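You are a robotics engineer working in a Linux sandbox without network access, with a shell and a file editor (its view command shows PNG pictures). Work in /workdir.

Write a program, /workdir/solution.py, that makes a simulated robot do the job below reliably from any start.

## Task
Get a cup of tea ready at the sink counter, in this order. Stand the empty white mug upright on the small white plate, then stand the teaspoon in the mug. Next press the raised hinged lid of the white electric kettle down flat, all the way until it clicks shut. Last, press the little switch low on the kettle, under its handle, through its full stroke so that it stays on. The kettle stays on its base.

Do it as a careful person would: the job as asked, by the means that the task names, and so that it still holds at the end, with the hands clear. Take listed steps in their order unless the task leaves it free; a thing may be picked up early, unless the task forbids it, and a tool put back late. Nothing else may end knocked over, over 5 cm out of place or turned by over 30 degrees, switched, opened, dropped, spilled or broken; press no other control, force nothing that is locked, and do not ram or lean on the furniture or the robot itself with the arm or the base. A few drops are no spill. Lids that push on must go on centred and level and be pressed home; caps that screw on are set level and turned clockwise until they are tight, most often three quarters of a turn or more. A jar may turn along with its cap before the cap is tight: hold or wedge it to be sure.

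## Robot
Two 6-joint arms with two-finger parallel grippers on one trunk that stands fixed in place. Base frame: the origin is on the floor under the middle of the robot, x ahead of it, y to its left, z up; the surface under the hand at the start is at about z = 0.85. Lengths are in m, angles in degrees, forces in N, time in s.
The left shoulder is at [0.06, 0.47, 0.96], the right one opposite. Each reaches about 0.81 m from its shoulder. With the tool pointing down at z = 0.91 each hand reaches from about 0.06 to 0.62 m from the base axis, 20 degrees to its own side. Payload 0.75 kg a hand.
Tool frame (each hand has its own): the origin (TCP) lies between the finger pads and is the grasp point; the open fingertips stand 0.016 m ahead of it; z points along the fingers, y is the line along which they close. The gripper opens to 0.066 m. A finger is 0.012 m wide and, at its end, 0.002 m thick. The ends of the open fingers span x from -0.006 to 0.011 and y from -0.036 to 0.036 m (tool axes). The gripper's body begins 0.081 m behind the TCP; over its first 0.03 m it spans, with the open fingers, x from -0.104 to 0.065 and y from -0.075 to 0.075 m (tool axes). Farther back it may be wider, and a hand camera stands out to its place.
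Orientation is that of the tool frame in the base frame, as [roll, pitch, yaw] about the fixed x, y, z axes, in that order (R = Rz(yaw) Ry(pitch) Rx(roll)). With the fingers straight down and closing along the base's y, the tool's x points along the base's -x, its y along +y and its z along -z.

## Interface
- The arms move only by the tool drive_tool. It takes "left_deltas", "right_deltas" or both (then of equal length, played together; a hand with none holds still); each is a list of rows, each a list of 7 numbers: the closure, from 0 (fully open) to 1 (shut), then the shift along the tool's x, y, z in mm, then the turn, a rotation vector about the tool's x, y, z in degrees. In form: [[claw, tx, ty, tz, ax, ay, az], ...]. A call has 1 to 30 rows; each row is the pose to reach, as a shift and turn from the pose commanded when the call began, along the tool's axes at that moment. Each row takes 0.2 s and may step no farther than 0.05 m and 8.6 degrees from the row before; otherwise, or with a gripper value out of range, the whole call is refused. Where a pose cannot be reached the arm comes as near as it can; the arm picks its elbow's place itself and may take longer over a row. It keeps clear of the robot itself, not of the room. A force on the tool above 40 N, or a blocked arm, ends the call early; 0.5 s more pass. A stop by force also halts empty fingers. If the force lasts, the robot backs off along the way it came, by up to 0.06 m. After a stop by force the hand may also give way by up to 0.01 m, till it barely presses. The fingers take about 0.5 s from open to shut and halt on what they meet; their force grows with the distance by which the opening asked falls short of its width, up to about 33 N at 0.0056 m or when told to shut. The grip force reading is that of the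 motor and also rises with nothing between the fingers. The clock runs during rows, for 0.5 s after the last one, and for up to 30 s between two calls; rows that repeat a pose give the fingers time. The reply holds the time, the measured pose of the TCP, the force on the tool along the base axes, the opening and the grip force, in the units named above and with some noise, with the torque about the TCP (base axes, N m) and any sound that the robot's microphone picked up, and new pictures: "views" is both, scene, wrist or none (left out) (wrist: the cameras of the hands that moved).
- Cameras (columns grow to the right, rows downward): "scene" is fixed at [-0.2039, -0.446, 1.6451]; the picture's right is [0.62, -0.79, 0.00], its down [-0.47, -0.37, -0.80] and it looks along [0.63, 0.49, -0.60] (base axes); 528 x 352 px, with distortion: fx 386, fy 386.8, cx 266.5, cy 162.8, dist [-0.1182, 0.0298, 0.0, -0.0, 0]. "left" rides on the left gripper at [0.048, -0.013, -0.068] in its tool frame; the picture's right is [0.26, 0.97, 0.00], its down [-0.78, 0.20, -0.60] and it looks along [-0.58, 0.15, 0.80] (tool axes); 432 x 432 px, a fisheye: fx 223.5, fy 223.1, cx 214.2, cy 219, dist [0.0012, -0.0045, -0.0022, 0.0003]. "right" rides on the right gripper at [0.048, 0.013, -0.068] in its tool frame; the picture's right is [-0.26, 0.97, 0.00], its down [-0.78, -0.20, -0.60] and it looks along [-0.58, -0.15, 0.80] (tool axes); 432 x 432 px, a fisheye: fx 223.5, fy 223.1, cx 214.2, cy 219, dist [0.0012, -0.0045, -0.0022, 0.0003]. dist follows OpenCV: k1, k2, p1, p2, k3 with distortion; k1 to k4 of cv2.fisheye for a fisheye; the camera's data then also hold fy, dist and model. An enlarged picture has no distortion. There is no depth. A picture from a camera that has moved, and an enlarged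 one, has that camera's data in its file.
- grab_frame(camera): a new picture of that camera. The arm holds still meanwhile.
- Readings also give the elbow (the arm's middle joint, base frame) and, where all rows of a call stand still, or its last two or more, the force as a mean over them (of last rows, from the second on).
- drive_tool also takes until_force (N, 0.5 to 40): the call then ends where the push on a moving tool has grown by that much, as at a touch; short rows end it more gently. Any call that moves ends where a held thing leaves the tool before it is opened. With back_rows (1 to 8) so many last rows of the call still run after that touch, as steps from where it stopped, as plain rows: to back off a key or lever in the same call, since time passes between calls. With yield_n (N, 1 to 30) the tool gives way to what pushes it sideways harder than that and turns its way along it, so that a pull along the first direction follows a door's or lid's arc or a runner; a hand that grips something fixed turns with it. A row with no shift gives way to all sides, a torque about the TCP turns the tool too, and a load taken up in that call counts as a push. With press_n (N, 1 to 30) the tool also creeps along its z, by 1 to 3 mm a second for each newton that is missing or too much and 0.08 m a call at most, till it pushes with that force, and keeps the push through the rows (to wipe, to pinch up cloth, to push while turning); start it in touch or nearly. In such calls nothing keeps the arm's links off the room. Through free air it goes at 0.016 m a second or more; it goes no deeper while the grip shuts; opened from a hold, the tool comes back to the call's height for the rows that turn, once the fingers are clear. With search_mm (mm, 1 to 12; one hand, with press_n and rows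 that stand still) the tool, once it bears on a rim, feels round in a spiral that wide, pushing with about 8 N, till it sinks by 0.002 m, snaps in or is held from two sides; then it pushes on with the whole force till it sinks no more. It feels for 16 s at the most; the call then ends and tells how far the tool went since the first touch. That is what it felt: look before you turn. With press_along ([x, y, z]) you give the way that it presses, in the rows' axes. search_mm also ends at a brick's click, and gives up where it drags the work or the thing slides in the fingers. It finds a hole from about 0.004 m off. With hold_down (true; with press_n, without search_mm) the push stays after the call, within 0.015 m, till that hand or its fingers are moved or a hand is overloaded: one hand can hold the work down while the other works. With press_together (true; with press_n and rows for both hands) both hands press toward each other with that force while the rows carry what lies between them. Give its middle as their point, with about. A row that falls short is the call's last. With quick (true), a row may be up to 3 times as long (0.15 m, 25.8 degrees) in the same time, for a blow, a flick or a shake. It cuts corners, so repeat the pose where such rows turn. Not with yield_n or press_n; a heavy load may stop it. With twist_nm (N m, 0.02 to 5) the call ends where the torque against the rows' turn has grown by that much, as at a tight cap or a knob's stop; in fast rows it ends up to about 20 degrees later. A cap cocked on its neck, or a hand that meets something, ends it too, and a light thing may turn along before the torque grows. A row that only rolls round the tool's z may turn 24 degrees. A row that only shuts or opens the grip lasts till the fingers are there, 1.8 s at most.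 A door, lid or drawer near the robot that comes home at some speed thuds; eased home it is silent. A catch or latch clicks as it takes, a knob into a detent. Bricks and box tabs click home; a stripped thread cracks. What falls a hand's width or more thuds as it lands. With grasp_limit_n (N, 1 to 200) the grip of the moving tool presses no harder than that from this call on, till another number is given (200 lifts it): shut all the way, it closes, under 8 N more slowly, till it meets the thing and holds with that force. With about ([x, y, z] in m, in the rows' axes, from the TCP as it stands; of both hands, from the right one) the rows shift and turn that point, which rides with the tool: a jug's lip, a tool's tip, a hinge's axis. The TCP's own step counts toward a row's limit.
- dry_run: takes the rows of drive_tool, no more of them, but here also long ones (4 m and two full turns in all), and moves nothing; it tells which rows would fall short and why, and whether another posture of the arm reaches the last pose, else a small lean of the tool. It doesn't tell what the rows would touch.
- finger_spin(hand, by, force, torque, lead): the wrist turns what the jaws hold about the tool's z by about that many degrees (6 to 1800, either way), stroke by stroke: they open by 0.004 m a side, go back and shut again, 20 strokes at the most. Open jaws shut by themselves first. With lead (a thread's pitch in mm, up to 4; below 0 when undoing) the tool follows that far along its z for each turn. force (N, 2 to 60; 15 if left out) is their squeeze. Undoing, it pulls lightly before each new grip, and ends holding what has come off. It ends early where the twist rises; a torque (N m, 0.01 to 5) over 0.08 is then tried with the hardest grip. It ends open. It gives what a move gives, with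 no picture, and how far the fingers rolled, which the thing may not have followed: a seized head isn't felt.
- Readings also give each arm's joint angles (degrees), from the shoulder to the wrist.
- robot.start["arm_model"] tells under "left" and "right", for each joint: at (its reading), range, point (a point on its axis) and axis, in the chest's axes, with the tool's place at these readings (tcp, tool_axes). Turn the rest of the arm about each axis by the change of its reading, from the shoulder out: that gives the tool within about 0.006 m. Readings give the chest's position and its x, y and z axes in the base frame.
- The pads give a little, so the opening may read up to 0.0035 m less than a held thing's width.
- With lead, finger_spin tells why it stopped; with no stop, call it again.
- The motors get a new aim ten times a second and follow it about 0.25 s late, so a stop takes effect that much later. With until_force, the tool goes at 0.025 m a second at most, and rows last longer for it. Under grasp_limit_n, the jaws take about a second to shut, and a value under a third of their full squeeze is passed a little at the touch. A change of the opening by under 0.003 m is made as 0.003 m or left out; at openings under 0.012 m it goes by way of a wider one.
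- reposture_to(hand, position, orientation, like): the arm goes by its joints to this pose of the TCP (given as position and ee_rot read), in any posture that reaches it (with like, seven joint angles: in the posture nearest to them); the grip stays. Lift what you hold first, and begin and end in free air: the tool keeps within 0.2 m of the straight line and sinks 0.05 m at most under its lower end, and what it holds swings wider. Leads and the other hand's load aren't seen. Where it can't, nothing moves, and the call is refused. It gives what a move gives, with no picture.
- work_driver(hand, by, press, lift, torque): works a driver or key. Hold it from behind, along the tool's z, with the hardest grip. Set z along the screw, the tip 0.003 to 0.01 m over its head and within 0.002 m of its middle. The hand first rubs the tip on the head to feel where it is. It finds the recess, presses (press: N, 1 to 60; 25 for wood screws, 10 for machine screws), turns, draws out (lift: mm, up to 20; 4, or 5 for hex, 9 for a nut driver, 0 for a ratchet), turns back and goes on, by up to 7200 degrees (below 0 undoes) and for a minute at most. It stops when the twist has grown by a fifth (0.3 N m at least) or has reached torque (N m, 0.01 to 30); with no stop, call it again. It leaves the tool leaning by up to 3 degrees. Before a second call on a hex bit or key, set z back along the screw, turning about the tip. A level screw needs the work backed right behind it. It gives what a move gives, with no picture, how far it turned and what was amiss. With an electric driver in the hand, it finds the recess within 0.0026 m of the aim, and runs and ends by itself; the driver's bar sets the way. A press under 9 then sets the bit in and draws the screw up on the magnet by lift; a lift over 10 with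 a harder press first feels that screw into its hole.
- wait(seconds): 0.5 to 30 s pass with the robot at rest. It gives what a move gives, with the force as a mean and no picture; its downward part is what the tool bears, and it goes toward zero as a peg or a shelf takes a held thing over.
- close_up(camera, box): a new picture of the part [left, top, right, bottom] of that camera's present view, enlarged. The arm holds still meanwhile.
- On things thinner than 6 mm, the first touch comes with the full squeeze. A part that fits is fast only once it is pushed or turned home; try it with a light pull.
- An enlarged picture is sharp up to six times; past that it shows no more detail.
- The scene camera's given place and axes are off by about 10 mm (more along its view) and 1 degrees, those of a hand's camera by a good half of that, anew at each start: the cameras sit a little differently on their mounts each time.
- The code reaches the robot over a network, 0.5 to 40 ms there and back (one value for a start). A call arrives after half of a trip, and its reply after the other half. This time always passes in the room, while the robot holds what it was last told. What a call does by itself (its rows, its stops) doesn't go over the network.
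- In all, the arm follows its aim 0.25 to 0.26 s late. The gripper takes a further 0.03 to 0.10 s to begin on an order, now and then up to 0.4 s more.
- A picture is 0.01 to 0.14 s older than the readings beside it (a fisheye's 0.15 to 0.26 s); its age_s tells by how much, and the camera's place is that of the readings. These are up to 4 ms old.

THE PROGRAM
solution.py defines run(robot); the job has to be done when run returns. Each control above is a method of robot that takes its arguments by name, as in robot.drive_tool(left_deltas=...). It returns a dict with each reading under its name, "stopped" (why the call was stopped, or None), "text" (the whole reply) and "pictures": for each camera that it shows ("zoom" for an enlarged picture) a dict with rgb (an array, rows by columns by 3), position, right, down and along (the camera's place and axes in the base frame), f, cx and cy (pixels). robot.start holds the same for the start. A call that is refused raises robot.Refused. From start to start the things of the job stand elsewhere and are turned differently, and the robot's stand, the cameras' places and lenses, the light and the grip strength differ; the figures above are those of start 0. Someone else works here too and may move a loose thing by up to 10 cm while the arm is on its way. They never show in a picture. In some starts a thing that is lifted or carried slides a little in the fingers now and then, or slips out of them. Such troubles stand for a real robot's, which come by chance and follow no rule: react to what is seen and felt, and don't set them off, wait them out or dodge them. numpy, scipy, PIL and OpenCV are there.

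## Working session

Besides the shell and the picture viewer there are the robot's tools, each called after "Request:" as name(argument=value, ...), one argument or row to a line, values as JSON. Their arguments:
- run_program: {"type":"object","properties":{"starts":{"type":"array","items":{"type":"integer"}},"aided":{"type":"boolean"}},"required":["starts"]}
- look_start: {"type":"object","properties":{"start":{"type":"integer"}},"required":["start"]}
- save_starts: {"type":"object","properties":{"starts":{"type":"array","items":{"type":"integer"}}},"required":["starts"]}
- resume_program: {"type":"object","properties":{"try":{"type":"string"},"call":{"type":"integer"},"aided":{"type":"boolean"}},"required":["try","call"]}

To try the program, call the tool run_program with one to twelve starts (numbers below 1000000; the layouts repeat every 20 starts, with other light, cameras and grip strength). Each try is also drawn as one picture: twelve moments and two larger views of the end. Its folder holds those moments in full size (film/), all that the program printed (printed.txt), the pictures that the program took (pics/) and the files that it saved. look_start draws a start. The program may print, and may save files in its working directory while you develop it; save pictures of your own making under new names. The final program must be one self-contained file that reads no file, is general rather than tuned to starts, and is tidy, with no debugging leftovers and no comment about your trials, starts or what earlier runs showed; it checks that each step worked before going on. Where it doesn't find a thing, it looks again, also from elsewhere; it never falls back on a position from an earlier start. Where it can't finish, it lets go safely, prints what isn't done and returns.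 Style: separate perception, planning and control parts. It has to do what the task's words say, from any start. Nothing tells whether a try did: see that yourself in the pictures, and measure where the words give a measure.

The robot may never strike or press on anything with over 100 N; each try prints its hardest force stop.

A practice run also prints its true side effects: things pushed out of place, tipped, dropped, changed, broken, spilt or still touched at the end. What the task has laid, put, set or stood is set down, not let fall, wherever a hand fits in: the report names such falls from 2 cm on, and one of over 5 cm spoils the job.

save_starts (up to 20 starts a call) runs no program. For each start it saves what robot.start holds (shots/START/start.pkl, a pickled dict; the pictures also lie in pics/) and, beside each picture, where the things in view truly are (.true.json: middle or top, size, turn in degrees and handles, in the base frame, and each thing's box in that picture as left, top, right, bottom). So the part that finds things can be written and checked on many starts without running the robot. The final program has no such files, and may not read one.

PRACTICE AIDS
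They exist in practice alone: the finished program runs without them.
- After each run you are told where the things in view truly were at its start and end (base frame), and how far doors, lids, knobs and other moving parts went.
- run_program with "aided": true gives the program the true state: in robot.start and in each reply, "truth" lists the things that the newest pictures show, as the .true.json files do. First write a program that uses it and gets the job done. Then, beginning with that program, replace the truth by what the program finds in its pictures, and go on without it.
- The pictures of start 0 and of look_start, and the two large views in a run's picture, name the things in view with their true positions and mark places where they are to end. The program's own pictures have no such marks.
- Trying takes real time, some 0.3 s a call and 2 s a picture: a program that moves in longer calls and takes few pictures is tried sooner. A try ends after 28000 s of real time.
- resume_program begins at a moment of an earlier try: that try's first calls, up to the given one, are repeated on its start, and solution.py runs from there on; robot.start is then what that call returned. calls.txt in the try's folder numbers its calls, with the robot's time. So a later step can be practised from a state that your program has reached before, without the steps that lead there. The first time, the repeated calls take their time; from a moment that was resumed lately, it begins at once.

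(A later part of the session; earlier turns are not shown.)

```bash
cd /workdir && cat src/m_kin.py src/n_room.py src/o_plans.py
```

```text
# ======================================================================================
# Planning: the arm's kinematics
# ======================================================================================

SHOULDER = {"left": np.array([0.06, 0.47, 0.96]), "right": np.array([0.06, -0.47, 0.96])}
UPPER_ARM = np.array([0.06, 0.0, 0.30])
FOREARM, WRIST_TO_TCP = 0.30, 0.20
JOINT_LOW = np.array([-170.0, -100.0, 28.0, -168.0, 15.0, -170.0])
JOINT_HIGH = np.array([170.0, 66.0, 170.0, 168.0, 122.0, 170.0])
HOME = np.array([0.0, -19.0, 90.0, 0.0, 108.0, 0.0])


def euler(order, angles):
    return Rotation.from_euler(order, angles, degrees=True).as_matrix()


def arm_frames(side, q):
    """The elbow, the wrist and the tool's pose at joint angles q."""
    elbow = SHOULDER[side] + euler("ZY", q[:2]) @ UPPER_ARM
    forearm = euler("ZY", [q[0], q[1] + q[2]])
    wrist = elbow + FOREARM * forearm[:, 2]
    axes = forearm @ euler("ZYZ", q[3:])
    return elbow, wrist, Pose(wrist + WRIST_TO_TCP * axes[:, 2], axes)


def tool_pose(side, q):
    return arm_frames(side, q)[2]


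def joints_for(side, pose):
    """Joint angles for a pose of the tool; the elbow is straight if that is too far."""
    wrist = pose.p - WRIST_TO_TCP * pose.R[:, 2] - SHOULDER[side]
    upper = np.linalg.norm(UPPER_ARM)
    crank = np.arctan2(UPPER_ARM[0], UPPER_ARM[2])
    bend = np.arccos(np.clip((wrist @ wrist - upper**2 - FOREARM**2) / (2 * upper * FOREARM), -1, 1))
    lean = (np.arctan2(np.hypot(wrist[0], wrist[1]), wrist[2])
            - np.arctan2(FOREARM * np.sin(bend), upper + FOREARM * np.cos(bend)))
    q = [heading_of(wrist), np.degrees(lean - crank), np.degrees(bend + crank)]
    m = euler("ZY", [q[0], q[1] + q[2]]).T @ pose.R
    return np.r_[q, np.degrees([np.arctan2(m[1, 2], m[0, 2]), np.arccos(np.clip(m[2, 2], -1, 1)),
                                np.arctan2(m[2, 1], -m[2, 0])])]


def joint_room(q):
    """Degrees left to the nearest limit of a joint."""
    return float(np.minimum(q - JOINT_LOW, JOINT_HIGH - q).min())


def tilted(heading, tilt, roll=0.0):
    """Tool axes whose fingers point down, swung by tilt towards heading; unrolled, the
    hand's camera is on the side that faces away from the heading."""
    return euler("ZYZ", [heading, 180.0 - tilt, roll])


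def tip_pose(tip, axes):
    """The tool's pose that has the middle of the fingertips at tip."""
    return Pose(tip - axes @ FINGERTIP, axes)


# ======================================================================================
# Planning: keeping clear of things
# ======================================================================================


@dataclass(frozen=True)
class Block:
    """An upright obstacle: a box, widened by radius. The fingers may meet a touched one."""
    middle: tuple
    top: float
    radius: float = 0.0
    half: tuple = (0.0, 0.0)
    bottom: float = 0.0
    touched: bool = False

    def distance(self, points):
        off = np.abs(points[:, :2] - np.asarray(self.middle)[:2]) - self.half
        beside = (np.linalg.norm(np.maximum(off, 0), axis=1) + np.minimum(off.max(axis=1), 0)
                  - self.radius)
        above = np.maximum(points[:, 2] - self.top, self.bottom - points[:, 2])
        return (np.hypot(np.maximum(beside, 0), np.maximum(above, 0))
                + np.minimum(np.maximum(beside, above), 0))


COUNTER = Block((0.6, 0.0), COUNTER_Z, half=(0.38, 2.0), touched=True)
WALL = Block((1.195, 0.0), 3.0, half=(0.5, 2.0))
WINDOW_FRAME = Block((1.155, 0.0), 3.0, half=(0.5, 2.0), bottom=1.12)
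TAP = Block((0.7, 0.5), 1.22, half=(0.2, 0.12), bottom=0.98)

HAND_BALLS = np.array([[0, -0.055, -0.098, 0.028], [0, 0, -0.098, 0.030], [0, 0.055, -0.098, 0.028],
                       [0.048, 0, -0.082, 0.024], [-0.085, 0, -0.108, 0.034],
                       [-0.045, 0, -0.135, 0.026], [0, 0, -0.145, 0.040], [0, 0, -0.195, 0.045]])
FINGER_BALLS = np.array([[0.0057, 0.001, 0.011, 0.005], [0.004, 0.006, -0.008, 0.011],
                         [0.002, 0.014, -0.034, 0.019], [0.0, 0.016, -0.060, 0.026]])


def room_blocks(jug_flank):
    """The room, with the jug and all to the right of it as one block."""
    flank = -0.48 if jug_flank is None else jug_flank + 0.015
    return [COUNTER, WALL, WINDOW_FRAME, TAP, Block((0.65, flank - 1.0), 1.01, half=(0.32, 1.0))]


def kettle_blocks(kettle, lid=LID_OPEN, touched=False):
    blocks = [Block(kettle.p, COUNTER_Z + 0.12, KETTLE_BASE_RADIUS - 0.004),
              Block(kettle.p, COUNTER_Z + 0.22, 0.070),
              Block(kettle.apply([0.105, 0, 0]), COUNTER_Z + 0.205, 0.026),
              Block(kettle.apply([-0.075, 0, 0]), COUNTER_Z + 0.225, 0.016, bottom=COUNTER_Z + 0.17),
              Block(kettle.apply([-0.012, 0, 0]), COUNTER_Z + 0.243, 0.014)]
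    if lid > 15:
        blocks.append(Block(kettle.apply([0.05, 0, 0]), COUNTER_Z + 0.312, 0.052,
                            bottom=COUNTER_Z + 0.21))
    return [replace(block, touched=touched) for block in blocks]


def mug_blocks(mug, touched=False):
    top = mug.foot[2] + MUG_HEIGHT
    if mug.handle is None:
        handle = Block(mug.foot, top - 0.006, 0.078, touched=touched)
    else:
        handle = Block(mug.foot + 0.06 * level(mug.handle), top - 0.006, 0.018, touched=touched)
    return [Block(mug.foot, top, MUG_RADIUS + 0.002, touched=touched), handle]


def plate_block(plate):
    return Block(plate, plate[2] + PLATE_HEIGHT, PLATE_RADIUS)


def clearance(side, q, blocks, opening=0.035):
    """The least gap between the arm at joint angles q and the blocks."""
    elbow, wrist, tool = arm_frames(side, q)
    fingers = FINGER_BALLS + [0, opening / 2, 0, 0]
    balls = np.vstack([fingers, fingers * [1, -1, 1, 1], HAND_BALLS])
    middles = np.vstack([tool.apply(balls[:, :3]), np.linspace(wrist, elbow, 7)[1:]])
    radii = np.r_[balls[:, 3], np.full(6, 0.04)]
    return min((block.distance(middles) - radii)[2 * len(fingers) * block.touched:].min()
               for block in blocks)


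def merit(side, pose, blocks):
    """How well the arm can take this pose: under 0 it cannot, 1 is with ease."""
    q = joints_for(side, pose)
    room = joint_room(q) / 15
    if room < 0:
        return room
    return min(room, (clearance(side, q, blocks) - 0.004) / 0.025, 1.0)


def path_merit(side, poses, blocks):
    """The merit of a path's worst pose; under 0 if the arm would have to flip on it."""
    steps = np.abs(np.diff([joints_for(side, pose) for pose in poses], axis=0))
    return -1.0 if steps.max() > 45 else min(merit(side, pose, blocks) for pose in poses)


def plan_route(side, start, goal, blocks, opening):
    """Joint angles to swing through from start to goal, the goal included, or None."""
    def lifted(q, shift):
        pose = tool_pose(side, q)
        back = unit((SHOULDER[side] - pose.p) * [1, 1, 0])
        moved = joints_for(side, pose.shifted(shift[0] * back + shift[1] * UP))
        return moved if np.abs(moved - q).max() < 90 and joint_room(moved) > -5 else q

    def gap(route):
        return min(clearance(side, q, blocks, opening) for a, b in zip([start] + route, route)
                   for q in np.linspace(a, b, 14))

    wanted = min(0.03, 0.9 * clearance(side, start, blocks, opening),
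                 0.9 * clearance(side, goal, blocks, opening))
    routes = [[goal]]
    for shift in ((0.04, 0.03), (0.05, 0.09), (0.12, 0.06), (0.12, 0.15)):
        first, last = lifted(start, shift), lifted(goal, shift)
        routes += [[last, goal], [first, goal], [first, last, goal]]
    routes.append([first, np.r_[first[0], HOME[1:]], np.r_[last[0], HOME[1:]], last, goal])
    for route in routes:
        if gap(route) >= wanted - 0.001:
            return route
    best = max(routes, key=gap)
    return best if gap(best) > min(0.008, wanted - 0.005) else None


# ======================================================================================
# Planning: the moves
# ======================================================================================

PINCH_OPENING, PINCH_DEPTH = 0.034, 0.020
CARRY_HEIGHT = 0.031
SPOON_GRIP = 0.095


def bearing(side, place):
    """The heading from a shoulder to a place."""
    return heading_of(place - SHOULDER[side])


def pinch(tilt, flank, roll):
    """The tool's pose on the mug's wall, from the middle of its rim, heading along x."""
    ahead = 0.5 * PINCH_DEPTH * np.tan(np.radians(tilt)) + 0.002
    return tip_pose(np.array([ahead, flank * (MUG_RADIUS - 0.003), -PINCH_DEPTH]),
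                    tilted(0, tilt, roll))


def holding(grip, rim, heading):
    """The tool's pose that holds the upright mug with its rim's middle at rim."""
    return Pose(rim, turn(heading * UP)) @ grip


def upright_over(axes, held, foot):
    """The tool's pose, near these axes, that holds the mug upright with its foot at foot.

    held is the pose of the mug's rim in the tool."""
    off = np.cross(axes @ held.R[:, 2], UP)
    axes = turn(np.degrees(off)) @ axes
    return Pose(foot - axes @ held.apply(-MUG_RIM.height * UP), axes)


def pinch_is_free(grip, heading, mug):
    """Whether the outer finger stays clear of the mug's handle."""
    if mug.handle is None:
        return True
    finger = heading_of(grip.apply([0, 0, -0.01])) + heading
    return abs(wrap(mug.handle - finger)) > 55


def plan_carry(side, grip, start, end, blocks):
    """Poses that carry the mug from one (rim, heading) to another, and their merit."""
    (a, first), (b, last) = start, end
    best = (-np.inf, None)
    for detour in (0.0, 0.04, 0.08, 0.13):
        share = np.linspace(0, 1, 13)[:, None]
        rims = a + share * (b - a) + np.sin(np.pi * share) * [-detour, 0, 0]
        poses = [holding(grip, rim, first + s * wrap(last - first))
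                 for rim, s in zip(rims, share[:, 0])]
        gaps = [min(block.distance(rim - [[0, 0, 0.0], [0, 0, 0.07]]).min() for block in blocks
                    if block.top > COUNTER_Z + 0.05) - 0.078 for rim in rims]
        room = 1 + (min(gaps) - min(gaps[0], gaps[-1], 0.025)) / 0.02
        value = min(path_merit(side, poses, blocks), room) - 2 * detour
        best = max(best, (value, poses), key=lambda option: option[0])
    return best


@dataclass(frozen=True)
class MugMove:
    side: str
    grip: Pose
    pick_heading: float
    place_heading: float
    target: np.ndarray
    merit: float


def place_options(side, grip, target, blocks):
    """(merit, heading) of the ways to stand the held mug at target, the best first."""
    options = []
    for swing in range(-70, 71, 10):
        heading = bearing(side, target) + swing
        pose = holding(grip, target + MUG_RIM.height * UP, heading)
        value = min(merit(side, pose.shifted(lift * UP), blocks) for lift in (0.0, 0.07))
        options.append((value - abs(swing) / 400, heading))
    return sorted((option for option in options if option[0] > 0), reverse=True)


def plan_mug_move(side, mug, target, blocks):
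    """The best way for this arm to move the mug so that it stands at target, or None."""
    lift = (COUNTER_Z + CARRY_HEIGHT + MUG_RIM.height) * UP
    candidates = []
    for tilt, flank, roll in product((10, 18, 24, 30, 36), (1, -1), (180, 0)):
        grip = pinch(tilt, flank, roll)
        places = place_options(side, grip, target, blocks)
        picks = place_options(side, grip, mug.foot, blocks) if places else []
        picks = [option for option in picks if pinch_is_free(grip, option[1], mug)]
        cost = abs(tilt - 15) / 45 + 0.3 * (roll == 0)
        candidates += [(min(a, b) - cost, cost, grip, first, last)
                       for (a, first), (b, last) in product(picks[:4], places[:4])]
    best = None
    for value, cost, grip, first, last in sorted(candidates, key=lambda c: -c[0])[:40]:
        if best is not None and best.merit >= value - 0.1:
            break
        carry, _ = plan_carry(side, grip, (mug.foot * [1, 1, 0] + lift, first),
                              (target * [1, 1, 0] + lift, last), blocks)
        if carry > 0 and (best is None or min(value, carry - cost) > best.merit):
            best = MugMove(side, grip, first, last, target, min(value, carry - cost))
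    return best


def free_spots(blocks, radius):
    """Places on the counter where a thing this wide has room."""
    places = Grid((0.36, -0.30), (0.56, 0.20), 0.025).points().reshape(-1, 3)
    gap = np.min([block.distance(places + 0.005 * UP) for block in blocks if block is not COUNTER],
                 axis=0)
    return places[gap > radius]


def plan_mug_onto_plate(mug, plate, blocks):
    """The move onto the plate or, if that is awkward, to a spot that both arms reach well."""
    moves = [plan_mug_move(side, mug, plate + PLATE_FLOOR * UP, blocks) for side in SHOULDER]
    best = max(filter(None, moves), key=lambda move: move.merit, default=None)
    if best is not None and best.merit > 0.5:
        return best
    side = min(SHOULDER, key=lambda name: level_distance(SHOULDER[name], mug.foot))
    spots = free_spots(blocks, 0.075)
    farther = np.max([level_distance(spots, shoulder) for shoulder in SHOULDER.values()], axis=0)
    for spot in spots[np.argsort(farther)[:6]]:
        if level_distance(spot, mug.foot) < 0.05:
            break
        move = plan_mug_move(side, mug, spot, blocks)
        if move is not None and (best is None or move.merit > best.merit + 0.15):
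            return move
    return best


def plan_spoon_pick(side, spoon, blocks):
    """(merit, pose) of the best pinch of the handle, with the bowl on the camera's side.

    The shutting fingers swing the spoon into line if they stand askew to it."""
    tip = spoon.apply([SPOON_LENGTH / 2 - SPOON_GRIP, 0, 0])
    options = []
    for skew, lean in product(range(-40, 41, 8), (0, 7, 14, 22)):
        axes = (turn(-lean * level(bearing(side, tip) + 90))
                @ tilted(heading_of(-spoon.R[:, 0]) + skew, 0))
        pose = tip_pose(tip, axes)
        value = min(merit(side, pose.shifted(lift * UP), blocks) for lift in (0.0, 0.07))
        if value > 0:
            options.append((min(value, 0.6) - abs(skew) / 70 - lean / 25, pose))
    return max(options, key=lambda option: option[0], default=None)


def bowl_in_hand(pick):
    """Where in the tool the bowl's end is once the spoon is pinched at this pose."""
    return FINGERTIP + (SPOON_GRIP * unit(np.cross(UP, pick.R[:, 1])) + 0.003 * UP) @ pick.R


def spoon_path(axes, bowl, mug):
    """Poses that lower the spoon's bowl, at bowl in the tool, from over the mug to its floor."""
    lean = unit(axes @ (FINGERTIP - bowl)) * [1, 1, 0]
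    places = [mug.rim + 0.022 * UP + 0.010 * lean, mug.rim - 0.015 * UP - 0.010 * lean,
              mug.foot + MUG_FLOOR * UP - 0.045 * lean]
    return [Pose(place - axes @ bowl, axes) for place in places]


def spoon_lookout(axes, mug):
    """A pose from which the hand with the spoon sees the mug, on its way to these axes."""
    heading = heading_of(axes[:, 2])
    return Pose(mug.rim + 0.075 * UP - 0.04 * level(heading), tilted(heading, 28))


def plan_spoon_axes(side, bowl, mug, blocks):
    """The tool's axes for standing the held spoon in the mug, or None."""
    shaft = bowl - FINGERTIP
    upright = np.degrees(np.arctan2(shaft[0], shaft[2]))
    options = []
    for swing, lean in product(range(-70, 71, 10), (22, 28)):
        axes = tilted(bearing(side, mug.foot) + swing, max(upright - lean, 0))
        value = min(path_merit(side, spoon_path(axes, bowl, mug), blocks),
                    merit(side, spoon_lookout(axes, mug), blocks))
        if value > 0:
            options.append((min(value, 0.7) - abs(swing + 35) / 300 - lean / 100, axes))
    return max(options, key=lambda option: option[0])[1] if options else None


@dataclass(frozen=True)
class Push:
    """A push with the shut fingers from one flank of the kettle."""
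    side: str
    flank: int
    heading: float
    tilt: float


def lid_push_pose(push, kettle, angle, above=0.0):
    tip = lid_frame(kettle, angle).apply([-0.077, push.flank * 0.027, 0.007 + above])
    return tip_pose(tip, tilted(push.heading, push.tilt + angle / 8))


def switch_push_pose(push, kettle, above, back=0.0):
    """The pose with the fingers' lower corner this far above the switch, drawn back by back."""
    tip = kettle.apply([0.112, push.flank * 0.004, 0.0465 + above])
    return tip_pose(tip + back * (0.6 * UP - level(push.heading)), tilted(push.heading, push.tilt))


def plan_push(kettle, poses_of, tilts, blocks):
    """The best push whose poses, given by poses_of, an arm can take, or None."""
    options = []
    for side, flank, slant, tilt in product(SHOULDER, (1, -1), (25, 35, 45, 55, 65, 75), tilts):
        push = Push(side, flank, heading_of(-kettle.R[:, 0]) + flank * slant, tilt)
        value = path_merit(side, poses_of(push), blocks)
        if value > 0:
            options.append((value - abs(slant - 48) / 100 - abs(tilt - tilts[0]) / 60, push))
    return max(options, key=lambda option: option[0])[1] if options else None


def plan_lid_push(kettle, blocks):
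    def poses_of(push):
        return [lid_push_pose(push, kettle, LID_OPEN, 0.04)] + [
            lid_push_pose(push, kettle, angle) for angle in (80, 60, 40, 20, -5)]
    return plan_push(kettle, poses_of, (48, 56, 40), blocks)


def plan_switch_push(kettle, blocks):
    def poses_of(push):
        return [switch_push_pose(push, kettle, *where)
                for where in ((0.006, 0.08), (0.006, 0.0), (-0.012, 0.0))]
    return plan_push(kettle, poses_of, (52, 60), blocks)
```

```bash
cd /workdir && cat src/p_arm.py src/q_job.py
```

```text
# ======================================================================================
# Control: one arm
# ======================================================================================

DEAD_BAND = np.array([0.17, 0.90, 0.40, 0.20, 0.25, 0.20])
ROWS_PER_CALL = 14
PRESS_STEP = 0.003


class Trouble(Exception):
    """A step did not work out."""


class Stopped(Trouble):
    """The robot ended a move early."""


class Arm:
    """Moves a hand to true poses, allowing for its joints' offsets and friction."""

    def __init__(self, robot, side):
        self.robot, self.side = robot, side
        self.offset = np.zeros(6)
        self.lead = np.zeros(6)
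        self.claw = 0.0
        self.sounds, self.trail = [], []
        self.reply = robot.start
        self.given_mount = self.read_pose.inverse() @ View.of(robot.start["pictures"][side]).pose
        self.mount = self.given_mount

    @property
    def read_pose(self):
        return Pose(np.array(self.reply[f"{self.side}_position"], float),
                    euler("xyz", self.reply[f"{self.side}_ee_rot"]))

    @property
    def joints(self):
        """The joint angles as read."""
        return joints_for(self.side, self.read_pose)

    @property
    def pose(self):
        return self.pose_at(self.joints)

    @property
    def opening(self):
        return float(self.reply[f"{self.side}_gripper_width"])

    @property
    def is_holding(self):
        return self.claw == 1 and self.opening > 0.002

    def is_at(self, joints):
        return np.abs(self.joints - joints).max() < 12

    def pose_at(self, joints):
        return tool_pose(self.side, joints + self.offset)

    def joints_at(self, pose):
        return wrap(joints_for(self.side, pose) - self.offset)

    def is_truly_at(self, pose):
        self.offset = wrap(joints_for(self.side, pose) - self.joints)

    def _send(self, rows, **options):
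        self.reply = self.robot.drive_tool(**{f"{self.side}_deltas": rows}, views="none", **options)
        self.sounds.append(str(self.reply.get("heard")))

    def _drive(self, path, hold):
        """One call along joint angles; each joint's command leads it by its dead band."""
        previous, lead = self.joints, self.lead
        origin = tool_pose(self.side, previous + lead).inverse()
        rows = []
        for joints in path:
            change = joints - previous
            lead = np.where(np.abs(change) > 0.04, DEAD_BAND * np.sign(change), lead)
            previous = np.where(np.abs(change) > 0.04, joints, previous)
            step = origin @ tool_pose(self.side, joints + lead)
            rows.append([self.claw, *(1000 * step.p), *turn_of(step.R)])
        rows = np.array(rows + rows[-1:] * hold).tolist()
        self._send(rows)
        self.lead = np.clip(path[-1] + lead - self.joints, -DEAD_BAND, DEAD_BAND)
        if self.reply["stopped"]:
            self.lead = np.zeros(6)
        return self.reply["stopped"]

    def follow(self, path):
        """Runs along joint angles, a row each."""
        for first in range(0, len(path), ROWS_PER_CALL):
            last = first + ROWS_PER_CALL >= len(path)
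            stopped = self._drive(path[first:first + ROWS_PER_CALL], int(last))
            if stopped:
                raise Stopped(f"the {self.side} arm was stopped ({stopped})")
            self.trail.extend(path[first:first + ROWS_PER_CALL])

    def swing(self, joints):
        """Moves all joints evenly to these angles."""
        start = self.joints
        poses = [tool_pose(self.side, q) for q in np.linspace(start, joints, 25)]
        steps = np.array([a.step_to(b) for a, b in zip(poses, poses[1:])])
        rows = 24 * max(np.linalg.norm(steps[:, :3], axis=1).max() / 0.028,
                        np.linalg.norm(steps[:, 3:], axis=1).max() / 5.5,
                        np.abs(joints - start).max() / 24 / 10)
        self.follow(np.linspace(start, joints, int(rows) + 2)[1:])

    def travel(self, goal, blocks):
        """Swings to true joint angles by a way that keeps clear of the blocks."""
        route = plan_route(self.side, self.joints + self.offset, goal, blocks, self.opening)
        if route is None:
            raise Trouble(f"the {self.side} arm has no clear way")
        for joints in route:
            self.swing(np.clip(joints - self.offset, JOINT_LOW - 4, JOINT_HIGH + 4))

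    def travel_to(self, pose, blocks):
        self.travel(joints_for(self.side, pose), blocks)

    def glide(self, poses, stride=0.012):
        """Moves the tool along straight lines through these poses, stride in each row."""
        path = []
        for a, b in zip([self.pose] + poses, poses):
            step = a.step_to(b)
            rows = int(max(np.linalg.norm(step[:3]) / stride, np.linalg.norm(step[3:]) / 4.0)) + 1
            path += [self.joints_at(a.towards(b, k / rows)) for k in range(1, rows + 1)]
        self.follow(path)

    def settle(self, pose, tolerance=0.0015, stride=0.012):
        """Glides to the pose and corrects it until the readings show it reached."""
        for _ in range(6):
            left = self.pose.step_to(pose)
            if np.linalg.norm(left[:3]) < tolerance and np.linalg.norm(left[3:]) < 1.0:
                return
            self.glide([pose], stride)
        if np.linalg.norm(self.pose.p - pose.p) > tolerance + 0.004:
            raise Trouble(f"the {self.side} hand did not get to its place")

    def press_down(self, depth, give, until=lambda: False):
        """Goes straight down in small steps, by depth at most, until the arm has given way by
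        give or until() holds. Tells whether one of these ended it."""
        start, behind = self.pose, 0.0
        while start.p[2] - self.pose.p[2] < depth:
            aim = start.shifted((self.pose.p[2] - start.p[2] - PRESS_STEP) * UP)
            self.glide([aim])
            short = self.pose.p[2] - aim.p[2]
            behind = behind + short if short > 0.4 * PRESS_STEP else max(behind + short, 0) / 2
            if until() or behind >= give:
                return True
        return False

    def heard_click(self):
        return any("click" in sound for sound in self.sounds)

    def hold(self, rows=1):
        self._send([[self.claw] + [0.0] * 6] * rows)

    def open_to(self, opening):
        self.claw = float(np.clip(1 - opening / FULL_OPENING, 0, 1))
        self.hold(4)

    def grasp(self):
        """Shuts the fingers slowly."""
        self.claw = 1.0
        self._send([[1.0] + [0.0] * 6] * 6, grasp_limit_n=100)
        self.trail = [self.joints]

    def put_back(self):
        """Takes what it holds back the way it came, and lets go of it there."""
        way = self.trail[::-1]
        self.swing(way[0])
        self.follow(way)
        self.open_to(PINCH_OPENING)

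    def back_off(self, distance):
        self.glide([self.pose.shifted(-distance * self.pose.R[:, 2])], 0.008)

    def picture(self):
        """The hand camera's view, placed by the arm's present estimate."""
        self.hold()
        view = View.of(self.robot.grab_frame(camera=self.side)["pictures"][self.side])
        return self.placed(view)

    def placed(self, view):
        return replace(view, pose=self.pose @ self.mount,
                       hidden=finger_mask(view, self.mount, self.opening))

    def sight(self, counter):
        """Takes a picture, learns from it where the hand truly is, and gives the view."""
        view = self.picture()
        sighting = counter.locate(view)
        if sighting is None:
            return view
        self.is_truly_at(sighting.view.pose @ self.mount.inverse())
        return sighting.view


# ======================================================================================
# The job
# ======================================================================================

ATTEMPTS = 4
LOOKOUTS = {"left": [(0.34, 0.22, -35), (0.30, 0.05, -55)],
            "right": [(0.34, -0.35, 25), (0.30, -0.12, 50)]}
LOOKOUT_Z = 1.05
OUT_OF_SIGHT = [np.array([-92.0, -15, 87, 0, 108, 0]), np.array([-93.0, 29, 60, 0, 82, 0])]
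COUNTER_GRID = Grid((0.27, -0.54), (0.66, 0.40), 0.00125)
KETTLE_GRID = Grid((0.33, -0.45), (0.65, 0.35), 0.015)


def lookout_poses(side):
    return [Pose(np.array([x, y, LOOKOUT_Z]), tilted(heading, 0)) for x, y, heading in LOOKOUTS[side]]


class Job:
    def __init__(self, robot):
        self.scene = SceneCamera(robot)
        self.arms = {side: Arm(robot, side) for side in SHOULDER}
        self.first_views = {side: View.of(robot.start["pictures"][side]) for side in SHOULDER}
        self.room = room_blocks(None)
        self.counter = self.tiles = self.kettle = self.plate = self.mug = None
        self.lid = LID_OPEN

    # ---- getting about

    def blocks(self, touching=None, without=None):
        """What the arms have to keep clear of."""
        blocks = list(self.room)
        if self.kettle is not None:
            blocks += kettle_blocks(self.kettle, self.lid, touching == "kettle")
        if self.plate is not None:
            blocks.append(plate_block(self.plate))
        if self.mug is not None and without != "mug":
            blocks += mug_blocks(self.mug, touching == "mug")
        return blocks

    def go_home(self, arm):
        if arm.joints[0] < OUT_OF_SIGHT[0][0] + 20 and arm.side == "right":
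            arm.swing(OUT_OF_SIGHT[0])
            arm.swing(HOME)
        elif np.abs(arm.joints + arm.offset - HOME).max() > 8:
            arm.travel(HOME, self.blocks())

    def clear_the_view(self):
        """Takes both arms from between the fixed camera and the counter."""
        right = self.arms["right"]
        self.go_home(self.arms["left"])
        if np.abs(right.joints - OUT_OF_SIGHT[-1]).max() > 8:
            self.go_home(right)
            for joints in OUT_OF_SIGHT:
                right.swing(joints)

    def take_arm(self, side):
        """Gives this arm, ready to go, with the other one out of its way."""
        for arm in self.arms.values():
            if (arm.joints[0] < OUT_OF_SIGHT[0][0] + 20 and arm.side == "right") == (arm.side == side):
                self.go_home(arm)
        return self.arms[side]

    # ---- finding things

    def look_out(self, side):
        """This hand's views of the counter, one after the other."""
        arm = self.take_arm(side)
        for pose in lookout_poses(side):
            arm.travel_to(pose, self.blocks())
            yield arm.picture() if self.counter is None else arm.sight(self.counter)
        self.go_home(arm)

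    def calibrate_hand(self, side):
        """Finds how the hand's camera sits, and gives its views of the counter."""
        arm = self.arms[side]
        views = [self.first_views[side], *self.look_out(side)]
        arm.mount = calibrate_mount(views, arm.opening, arm.given_mount) or arm.given_mount
        return [view.at(view.pose @ arm.given_mount.inverse() @ arm.mount) for view in views]

    def survey(self):
        """Maps the counter and finds the kettle on it."""
        right, left = self.calibrate_hand("right"), self.calibrate_hand("left")
        self.clear_the_view()
        self.counter = self.scene.map_counter(self.scene.tiles(), right + left[1:])
        sighting = self.counter.locate(right[0])
        self.room = room_blocks(None if sighting is None else find_jug_flank(sighting.view))
        self.kettle = self.search("kettle", self.kettle_in, [self.scene.picture()])

    def search(self, name, finder, views, sides=("right", "left")):
        """What finder finds in these views, or else in the hands' views from their lookouts."""
        hands = ([view] for side in sides for view in self.look_out(side))
        for some in chain([views], hands):
            found = finder(some)
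            if found is not None:
                return found
        raise Trouble(f"the {name} was not found")

    def kettle_in(self, views):
        place = search_kettle(views[0], KETTLE_GRID)
        if views[0].hidden is not None:
            return find_kettle(views[0], place)
        return find_kettle(self.scene.close_up(box_around(place, 0.12, 0.30)), place)

    def mug_in(self, views):
        """The mug, standing on the plate or on the counter."""
        mug = find_mug(views, Grid.around(self.plate, 0.05), self.plate[2] + PLATE_FLOOR)
        return mug or find_mug(views, COUNTER_GRID)

    def find_crockery(self, tiles=None):
        """Finds the plate and the mug in these close-ups, or in new ones."""
        self.clear_the_view()
        self.tiles = tiles or self.scene.tiles()
        self.plate = self.search("plate", lambda views: find_rim(
            views, PLATE_RIM, COUNTER_GRID, least=0.6), self.tiles)
        self.mug = self.search("mug", self.mug_in, self.tiles, ("left", "right"))

    def mug_is_on_plate(self):
        return level_distance(self.mug.foot, self.plate) < 0.016

    def follow_mug(self, arm, reach):
        """Looks with the hand for the mug near where it is taken to be."""
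        view = arm.sight(self.counter)
        mug = find_mug([view], Grid.around(self.mug.foot, 0.16), self.mug.foot[2])
        if mug is None or level_distance(mug.foot, self.mug.foot) > reach:
            raise Trouble("the mug is not where it was")
        self.mug = mug if mug.handle is not None else replace(mug, handle=self.mug.handle)

    # ---- the mug

    def stand_mug_on_plate(self):
        self.find_crockery(self.counter.tiles)
        for _ in range(ATTEMPTS + 2):
            if self.mug_is_on_plate():
                return
            try:
                self.move_mug()
            except Trouble as trouble:
                self.recover(trouble)
            self.find_crockery()
        if not self.mug_is_on_plate():
            raise Trouble("the mug did not come to stand on the plate")

    def hover_over_mug(self):
        """Plans the mug's move and brings the hand over it, anew if it stands otherwise."""
        for _ in range(4):
            move = plan_mug_onto_plate(self.mug, self.plate, self.blocks(without="mug"))
            if move is None:
                raise Trouble("the mug is out of reach")
            arm, planned = self.take_arm(move.side), self.mug
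            arm.open_to(FULL_OPENING)
            arm.travel_to(holding(move.grip, self.mug.rim + 0.10 * UP, move.pick_heading),
                          self.blocks())
            self.follow_mug(arm, 0.12)
            if (level_distance(self.mug.foot, planned.foot) < 0.012
                    and pinch_is_free(move.grip, move.pick_heading, self.mug)):
                return arm, move
        raise Trouble("the mug does not stay in its place")

    def move_mug(self):
        arm, move = self.hover_over_mug()
        arm.open_to(PINCH_OPENING)
        for height, reach in ((0.045, 0.02), (0.026, 0.012), (0.0, 0.008)):
            arm.settle(holding(move.grip, self.mug.rim + height * UP, move.pick_heading))
            self.follow_mug(arm, reach)
        arm.settle(holding(move.grip, self.mug.rim, move.pick_heading), 0.002)
        arm.grasp()
        held = arm.pose.inverse() @ Pose(self.mug.rim, np.eye(3))
        lift = (COUNTER_Z + CARRY_HEIGHT + MUG_RIM.height) * UP
        start = self.mug.foot * [1, 1, 0] + lift
        arm.settle(holding(move.grip, start, move.pick_heading), 0.003, 0.006)
        held, _ = self.mug_in_hand(arm, held)
        _, path = plan_carry(move.side, move.grip, (start, move.pick_heading),
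                             (move.target * [1, 1, 0] + lift, move.place_heading),
                             self.blocks(without="mug"))
        arm.glide(path)
        self.set_mug_down(arm, move, held)

    def mug_in_hand(self, arm, held):
        """The pose of the held mug's rim in the tool, and the view that shows it."""
        view = arm.sight(self.counter)
        rim = refind_rim(view, MUG_RIM, arm.pose @ held)
        if rim is None:
            raise Trouble("the mug is not in the hand")
        return arm.pose.inverse() @ rim, view

    def set_mug_down(self, arm, move, held):
        target, axes = move.target, holding(move.grip, move.target, move.place_heading).R
        for height in (0.014, 0.005):
            held, view = self.mug_in_hand(arm, held)
            self.check_plate(view)
            arm.settle(upright_over(axes, held, target + height * UP))
        if not arm.press_down(0.016, 0.004):
            raise Trouble("the mug did not meet anything")
        self.mug = Mug(target)
        arm.open_to(0.012)
        arm.open_to(0.030)
        arm.glide([arm.pose.shifted(0.06 * UP)], 0.008)

    def check_plate(self, hand_view):
        """Makes sure that what shows of the plate's rim is where it was."""
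        rim = Pose(self.plate + PLATE_RIM.height * UP, np.eye(3))
        for view in (hand_view, self.scene.close_up(box_around(self.plate, 0.09, 0.02))):
            middle, share = fit_standing_rim(view, PLATE_RIM, rim)
            if share > 0.3 and level_distance(middle, self.plate) < 0.006:
                return
        raise Trouble("the plate is not where it was")

    # ---- the spoon

    def stand_spoon_in_mug(self):
        for _ in range(ATTEMPTS):
            spoon = self.search("spoon", lambda views: find_spoon(views, COUNTER_GRID), self.tiles)
            try:
                self.put_spoon_in(*self.pick_spoon(spoon))
            except Trouble as trouble:
                self.recover(trouble)
            self.find_crockery()
            if self.spoon_is_in_mug():
                return
        raise Trouble("the spoon did not come to stand in the mug")

    def spoon_is_in_mug(self):
        return False

    def follow_spoon(self, arm, spoon, reach):
        seen = find_spoon([arm.sight(self.counter)], Grid.around(spoon.p, reach + 0.09, 0.00125))
        if seen is None:
            raise Trouble("the spoon is not where it was")
        return seen

    def pick_spoon(self, spoon):
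        """Takes the spoon by its handle; gives the arm and the bowl's place in its tool."""
        for _ in range(4):
            options = [(plan_spoon_pick(side, spoon, self.blocks()), side) for side in SHOULDER]
            options = [(*option, side) for option, side in options if option is not None]
            if not options:
                raise Trouble("the spoon is out of reach")
            _, pick, side = max(options, key=lambda option: option[0])
            arm, planned = self.take_arm(side), spoon
            arm.open_to(FULL_OPENING)
            arm.travel_to(pick.shifted(0.09 * UP), self.blocks())
            spoon = self.follow_spoon(arm, spoon, 0.12)
            if is_near(spoon, planned, 0.012, 8):
                break
        else:
            raise Trouble("the spoon does not stay in its place")
        pick = spoon @ planned.inverse() @ pick
        arm.settle(pick.shifted(0.04 * UP))
        arm.sight(self.counter)
        arm.open_to(PINCH_OPENING)
        arm.settle(pick.shifted(0.008 * UP))
        arm.sight(self.counter)
        arm.settle(pick.shifted(0.005 * UP))
        arm.press_down(0.014, 0.003)
        arm.grasp()
        bowl = bowl_in_hand(arm.pose)
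        arm.glide([pick.shifted(0.03 * UP)], 0.006)
        arm.sight(self.counter)
        self.check_grip(arm)
        return arm, bowl

    def check_grip(self, arm):
        if not arm.is_holding:
            raise Trouble("the spoon is not in the hand")

    def put_spoon_in(self, arm, bowl):
        axes = plan_spoon_axes(arm.side, bowl, self.mug, self.blocks("mug"))
        if axes is None:
            raise Trouble("the mug is out of the spoon's reach")
        arm.glide([arm.pose.shifted(0.04 * UP)])
        arm.travel_to(spoon_lookout(axes, self.mug), self.blocks())
        self.check_grip(arm)
        self.follow_mug(arm, 0.015)
        over, inside, floor = spoon_path(axes, bowl, self.mug)
        arm.glide([Pose(arm.pose.p + 0.04 * UP, arm.pose.R), over.shifted(0.015 * UP)])
        arm.settle(over)
        self.watch(arm)
        arm.glide([inside], 0.008)
        arm.settle(floor.shifted(0.006 * UP), 0.002, 0.008)
        self.check_grip(arm)
        arm.press_down(0.008, 0.003)
        self.watch(arm)
        arm.open_to(0.03)
        arm.glide([arm.pose.shifted(-0.07 * axes[:, 2] + 0.02 * UP)], 0.008)
        self.watch(arm)

    def watch(self, arm):
        arm.sight(self.counter)

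    # ---- the kettle

    def face_kettle(self, push):
        """Looks at the kettle with the hand that will push it, and shuts the fingers."""
        arm = self.take_arm(push.side)
        arm.open_to(FULL_OPENING)
        heading = heading_of(-self.kettle.R[:, 0]) + push.flank * 62
        place = self.kettle.apply([0.07, 0, 0.225]) - 0.20 * level(heading)
        arm.travel_to(Pose(place, tilted(heading, 15)), self.blocks())
        view = arm.sight(self.counter)
        kettle = refine_kettle([view], self.kettle)
        if kettle is None:
            self.clear_the_view()
            self.kettle = self.search("kettle", self.kettle_in, [self.scene.picture()])
            raise Trouble("the kettle is not where it was")
        self.kettle = kettle
        return arm, view

    def shut_lid(self):
        for _ in range(ATTEMPTS):
            push = plan_lid_push(self.kettle, self.blocks("kettle")[:len(self.room)]
                                 + kettle_blocks(self.kettle, 0, True) + mug_blocks(self.mug))
            if push is None:
                raise Trouble("the kettle's lid is out of reach")
            try:
                clicked = self.press_lid(push)
                _, view = self.face_kettle(push)
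                self.lid = lid_angle(view, self.kettle)
                if clicked:
                    return
            except Trouble as trouble:
                self.recover(trouble)
        raise Trouble("the kettle's lid did not click shut")

    def press_lid(self, push):
        """Tips the lid over and presses it home; tells whether it clicked."""
        arm, _ = self.face_kettle(push)
        arm.open_to(0)
        start = lid_push_pose(push, self.kettle, LID_OPEN, 0.045)
        arm.travel_to(start, self.blocks())
        arm.sounds.clear()
        arm.glide([lid_push_pose(push, self.kettle, angle) for angle in np.linspace(88, 8, 9)], 0.006)
        self.lid = 0.0
        arm.settle(lid_push_pose(push, self.kettle, 8), 0.003)
        arm.press_down(0.03, 0.034, arm.heard_click)
        arm.glide([lid_push_pose(push, self.kettle, 0, 0.045)], 0.008)
        return arm.heard_click()

    def switch_on(self):
        for _ in range(ATTEMPTS):
            push = plan_switch_push(self.kettle, self.blocks("kettle"))
            if push is None:
                raise Trouble("the kettle's switch is out of reach")
            try:
                self.press_switch(push)
                _, view = self.face_kettle(push)
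                if lamp_is_lit(view, self.kettle):
                    return
            except Trouble as trouble:
                self.recover(trouble)
        raise Trouble("the kettle's switch did not stay on")

    def press_switch(self, push):
        arm = self.take_arm(push.side)
        arm.travel_to(switch_push_pose(push, self.kettle, 0.006, 0.10), self.blocks())
        arm.sight(self.counter)
        arm.open_to(0)
        arm.settle(switch_push_pose(push, self.kettle, 0.006, 0.035))
        arm.sight(self.counter)
        arm.settle(switch_push_pose(push, self.kettle, 0.006, 0.020))
        arm.settle(switch_push_pose(push, self.kettle, 0.006), 0.002, 0.005)
        arm.sounds.clear()
        arm.press_down(0.026, 0.030, arm.heard_click)
        arm.glide([switch_push_pose(push, self.kettle, 0.002, 0.005),
                   switch_push_pose(push, self.kettle, 0.004, 0.08)], 0.008)

    # ---- trouble, and the end

    def recover(self, trouble):
        """Puts back what a hand still holds, and draws the hands away from things."""
        print(f"Beginning this step again, because {trouble}.")
        for arm in self.arms.values():
            if arm.is_at(HOME) or arm.is_at(OUT_OF_SIGHT[-1]):
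                continue
            try:
                if arm.is_holding:
                    arm.put_back()
            finally:
                arm.back_off(0.07)

    def withdraw(self):
        for arm in self.arms.values():
            self.go_home(arm)


def run(robot):
    job = Job(robot)
    steps = [("finding the things", job.survey),
             ("standing the mug on the plate", job.stand_mug_on_plate),
             ("standing the spoon in the mug", job.stand_spoon_in_mug),
             ("shutting the kettle's lid", job.shut_lid),
             ("switching the kettle on", job.switch_on)]
    for index, (_, step) in enumerate(steps):
        try:
            step()
        except (Trouble, robot.Refused) as trouble:
            print(f"Not done, because {trouble}: " + "; ".join(name for name, _ in steps[index:]))
            break
    job.withdraw()
```

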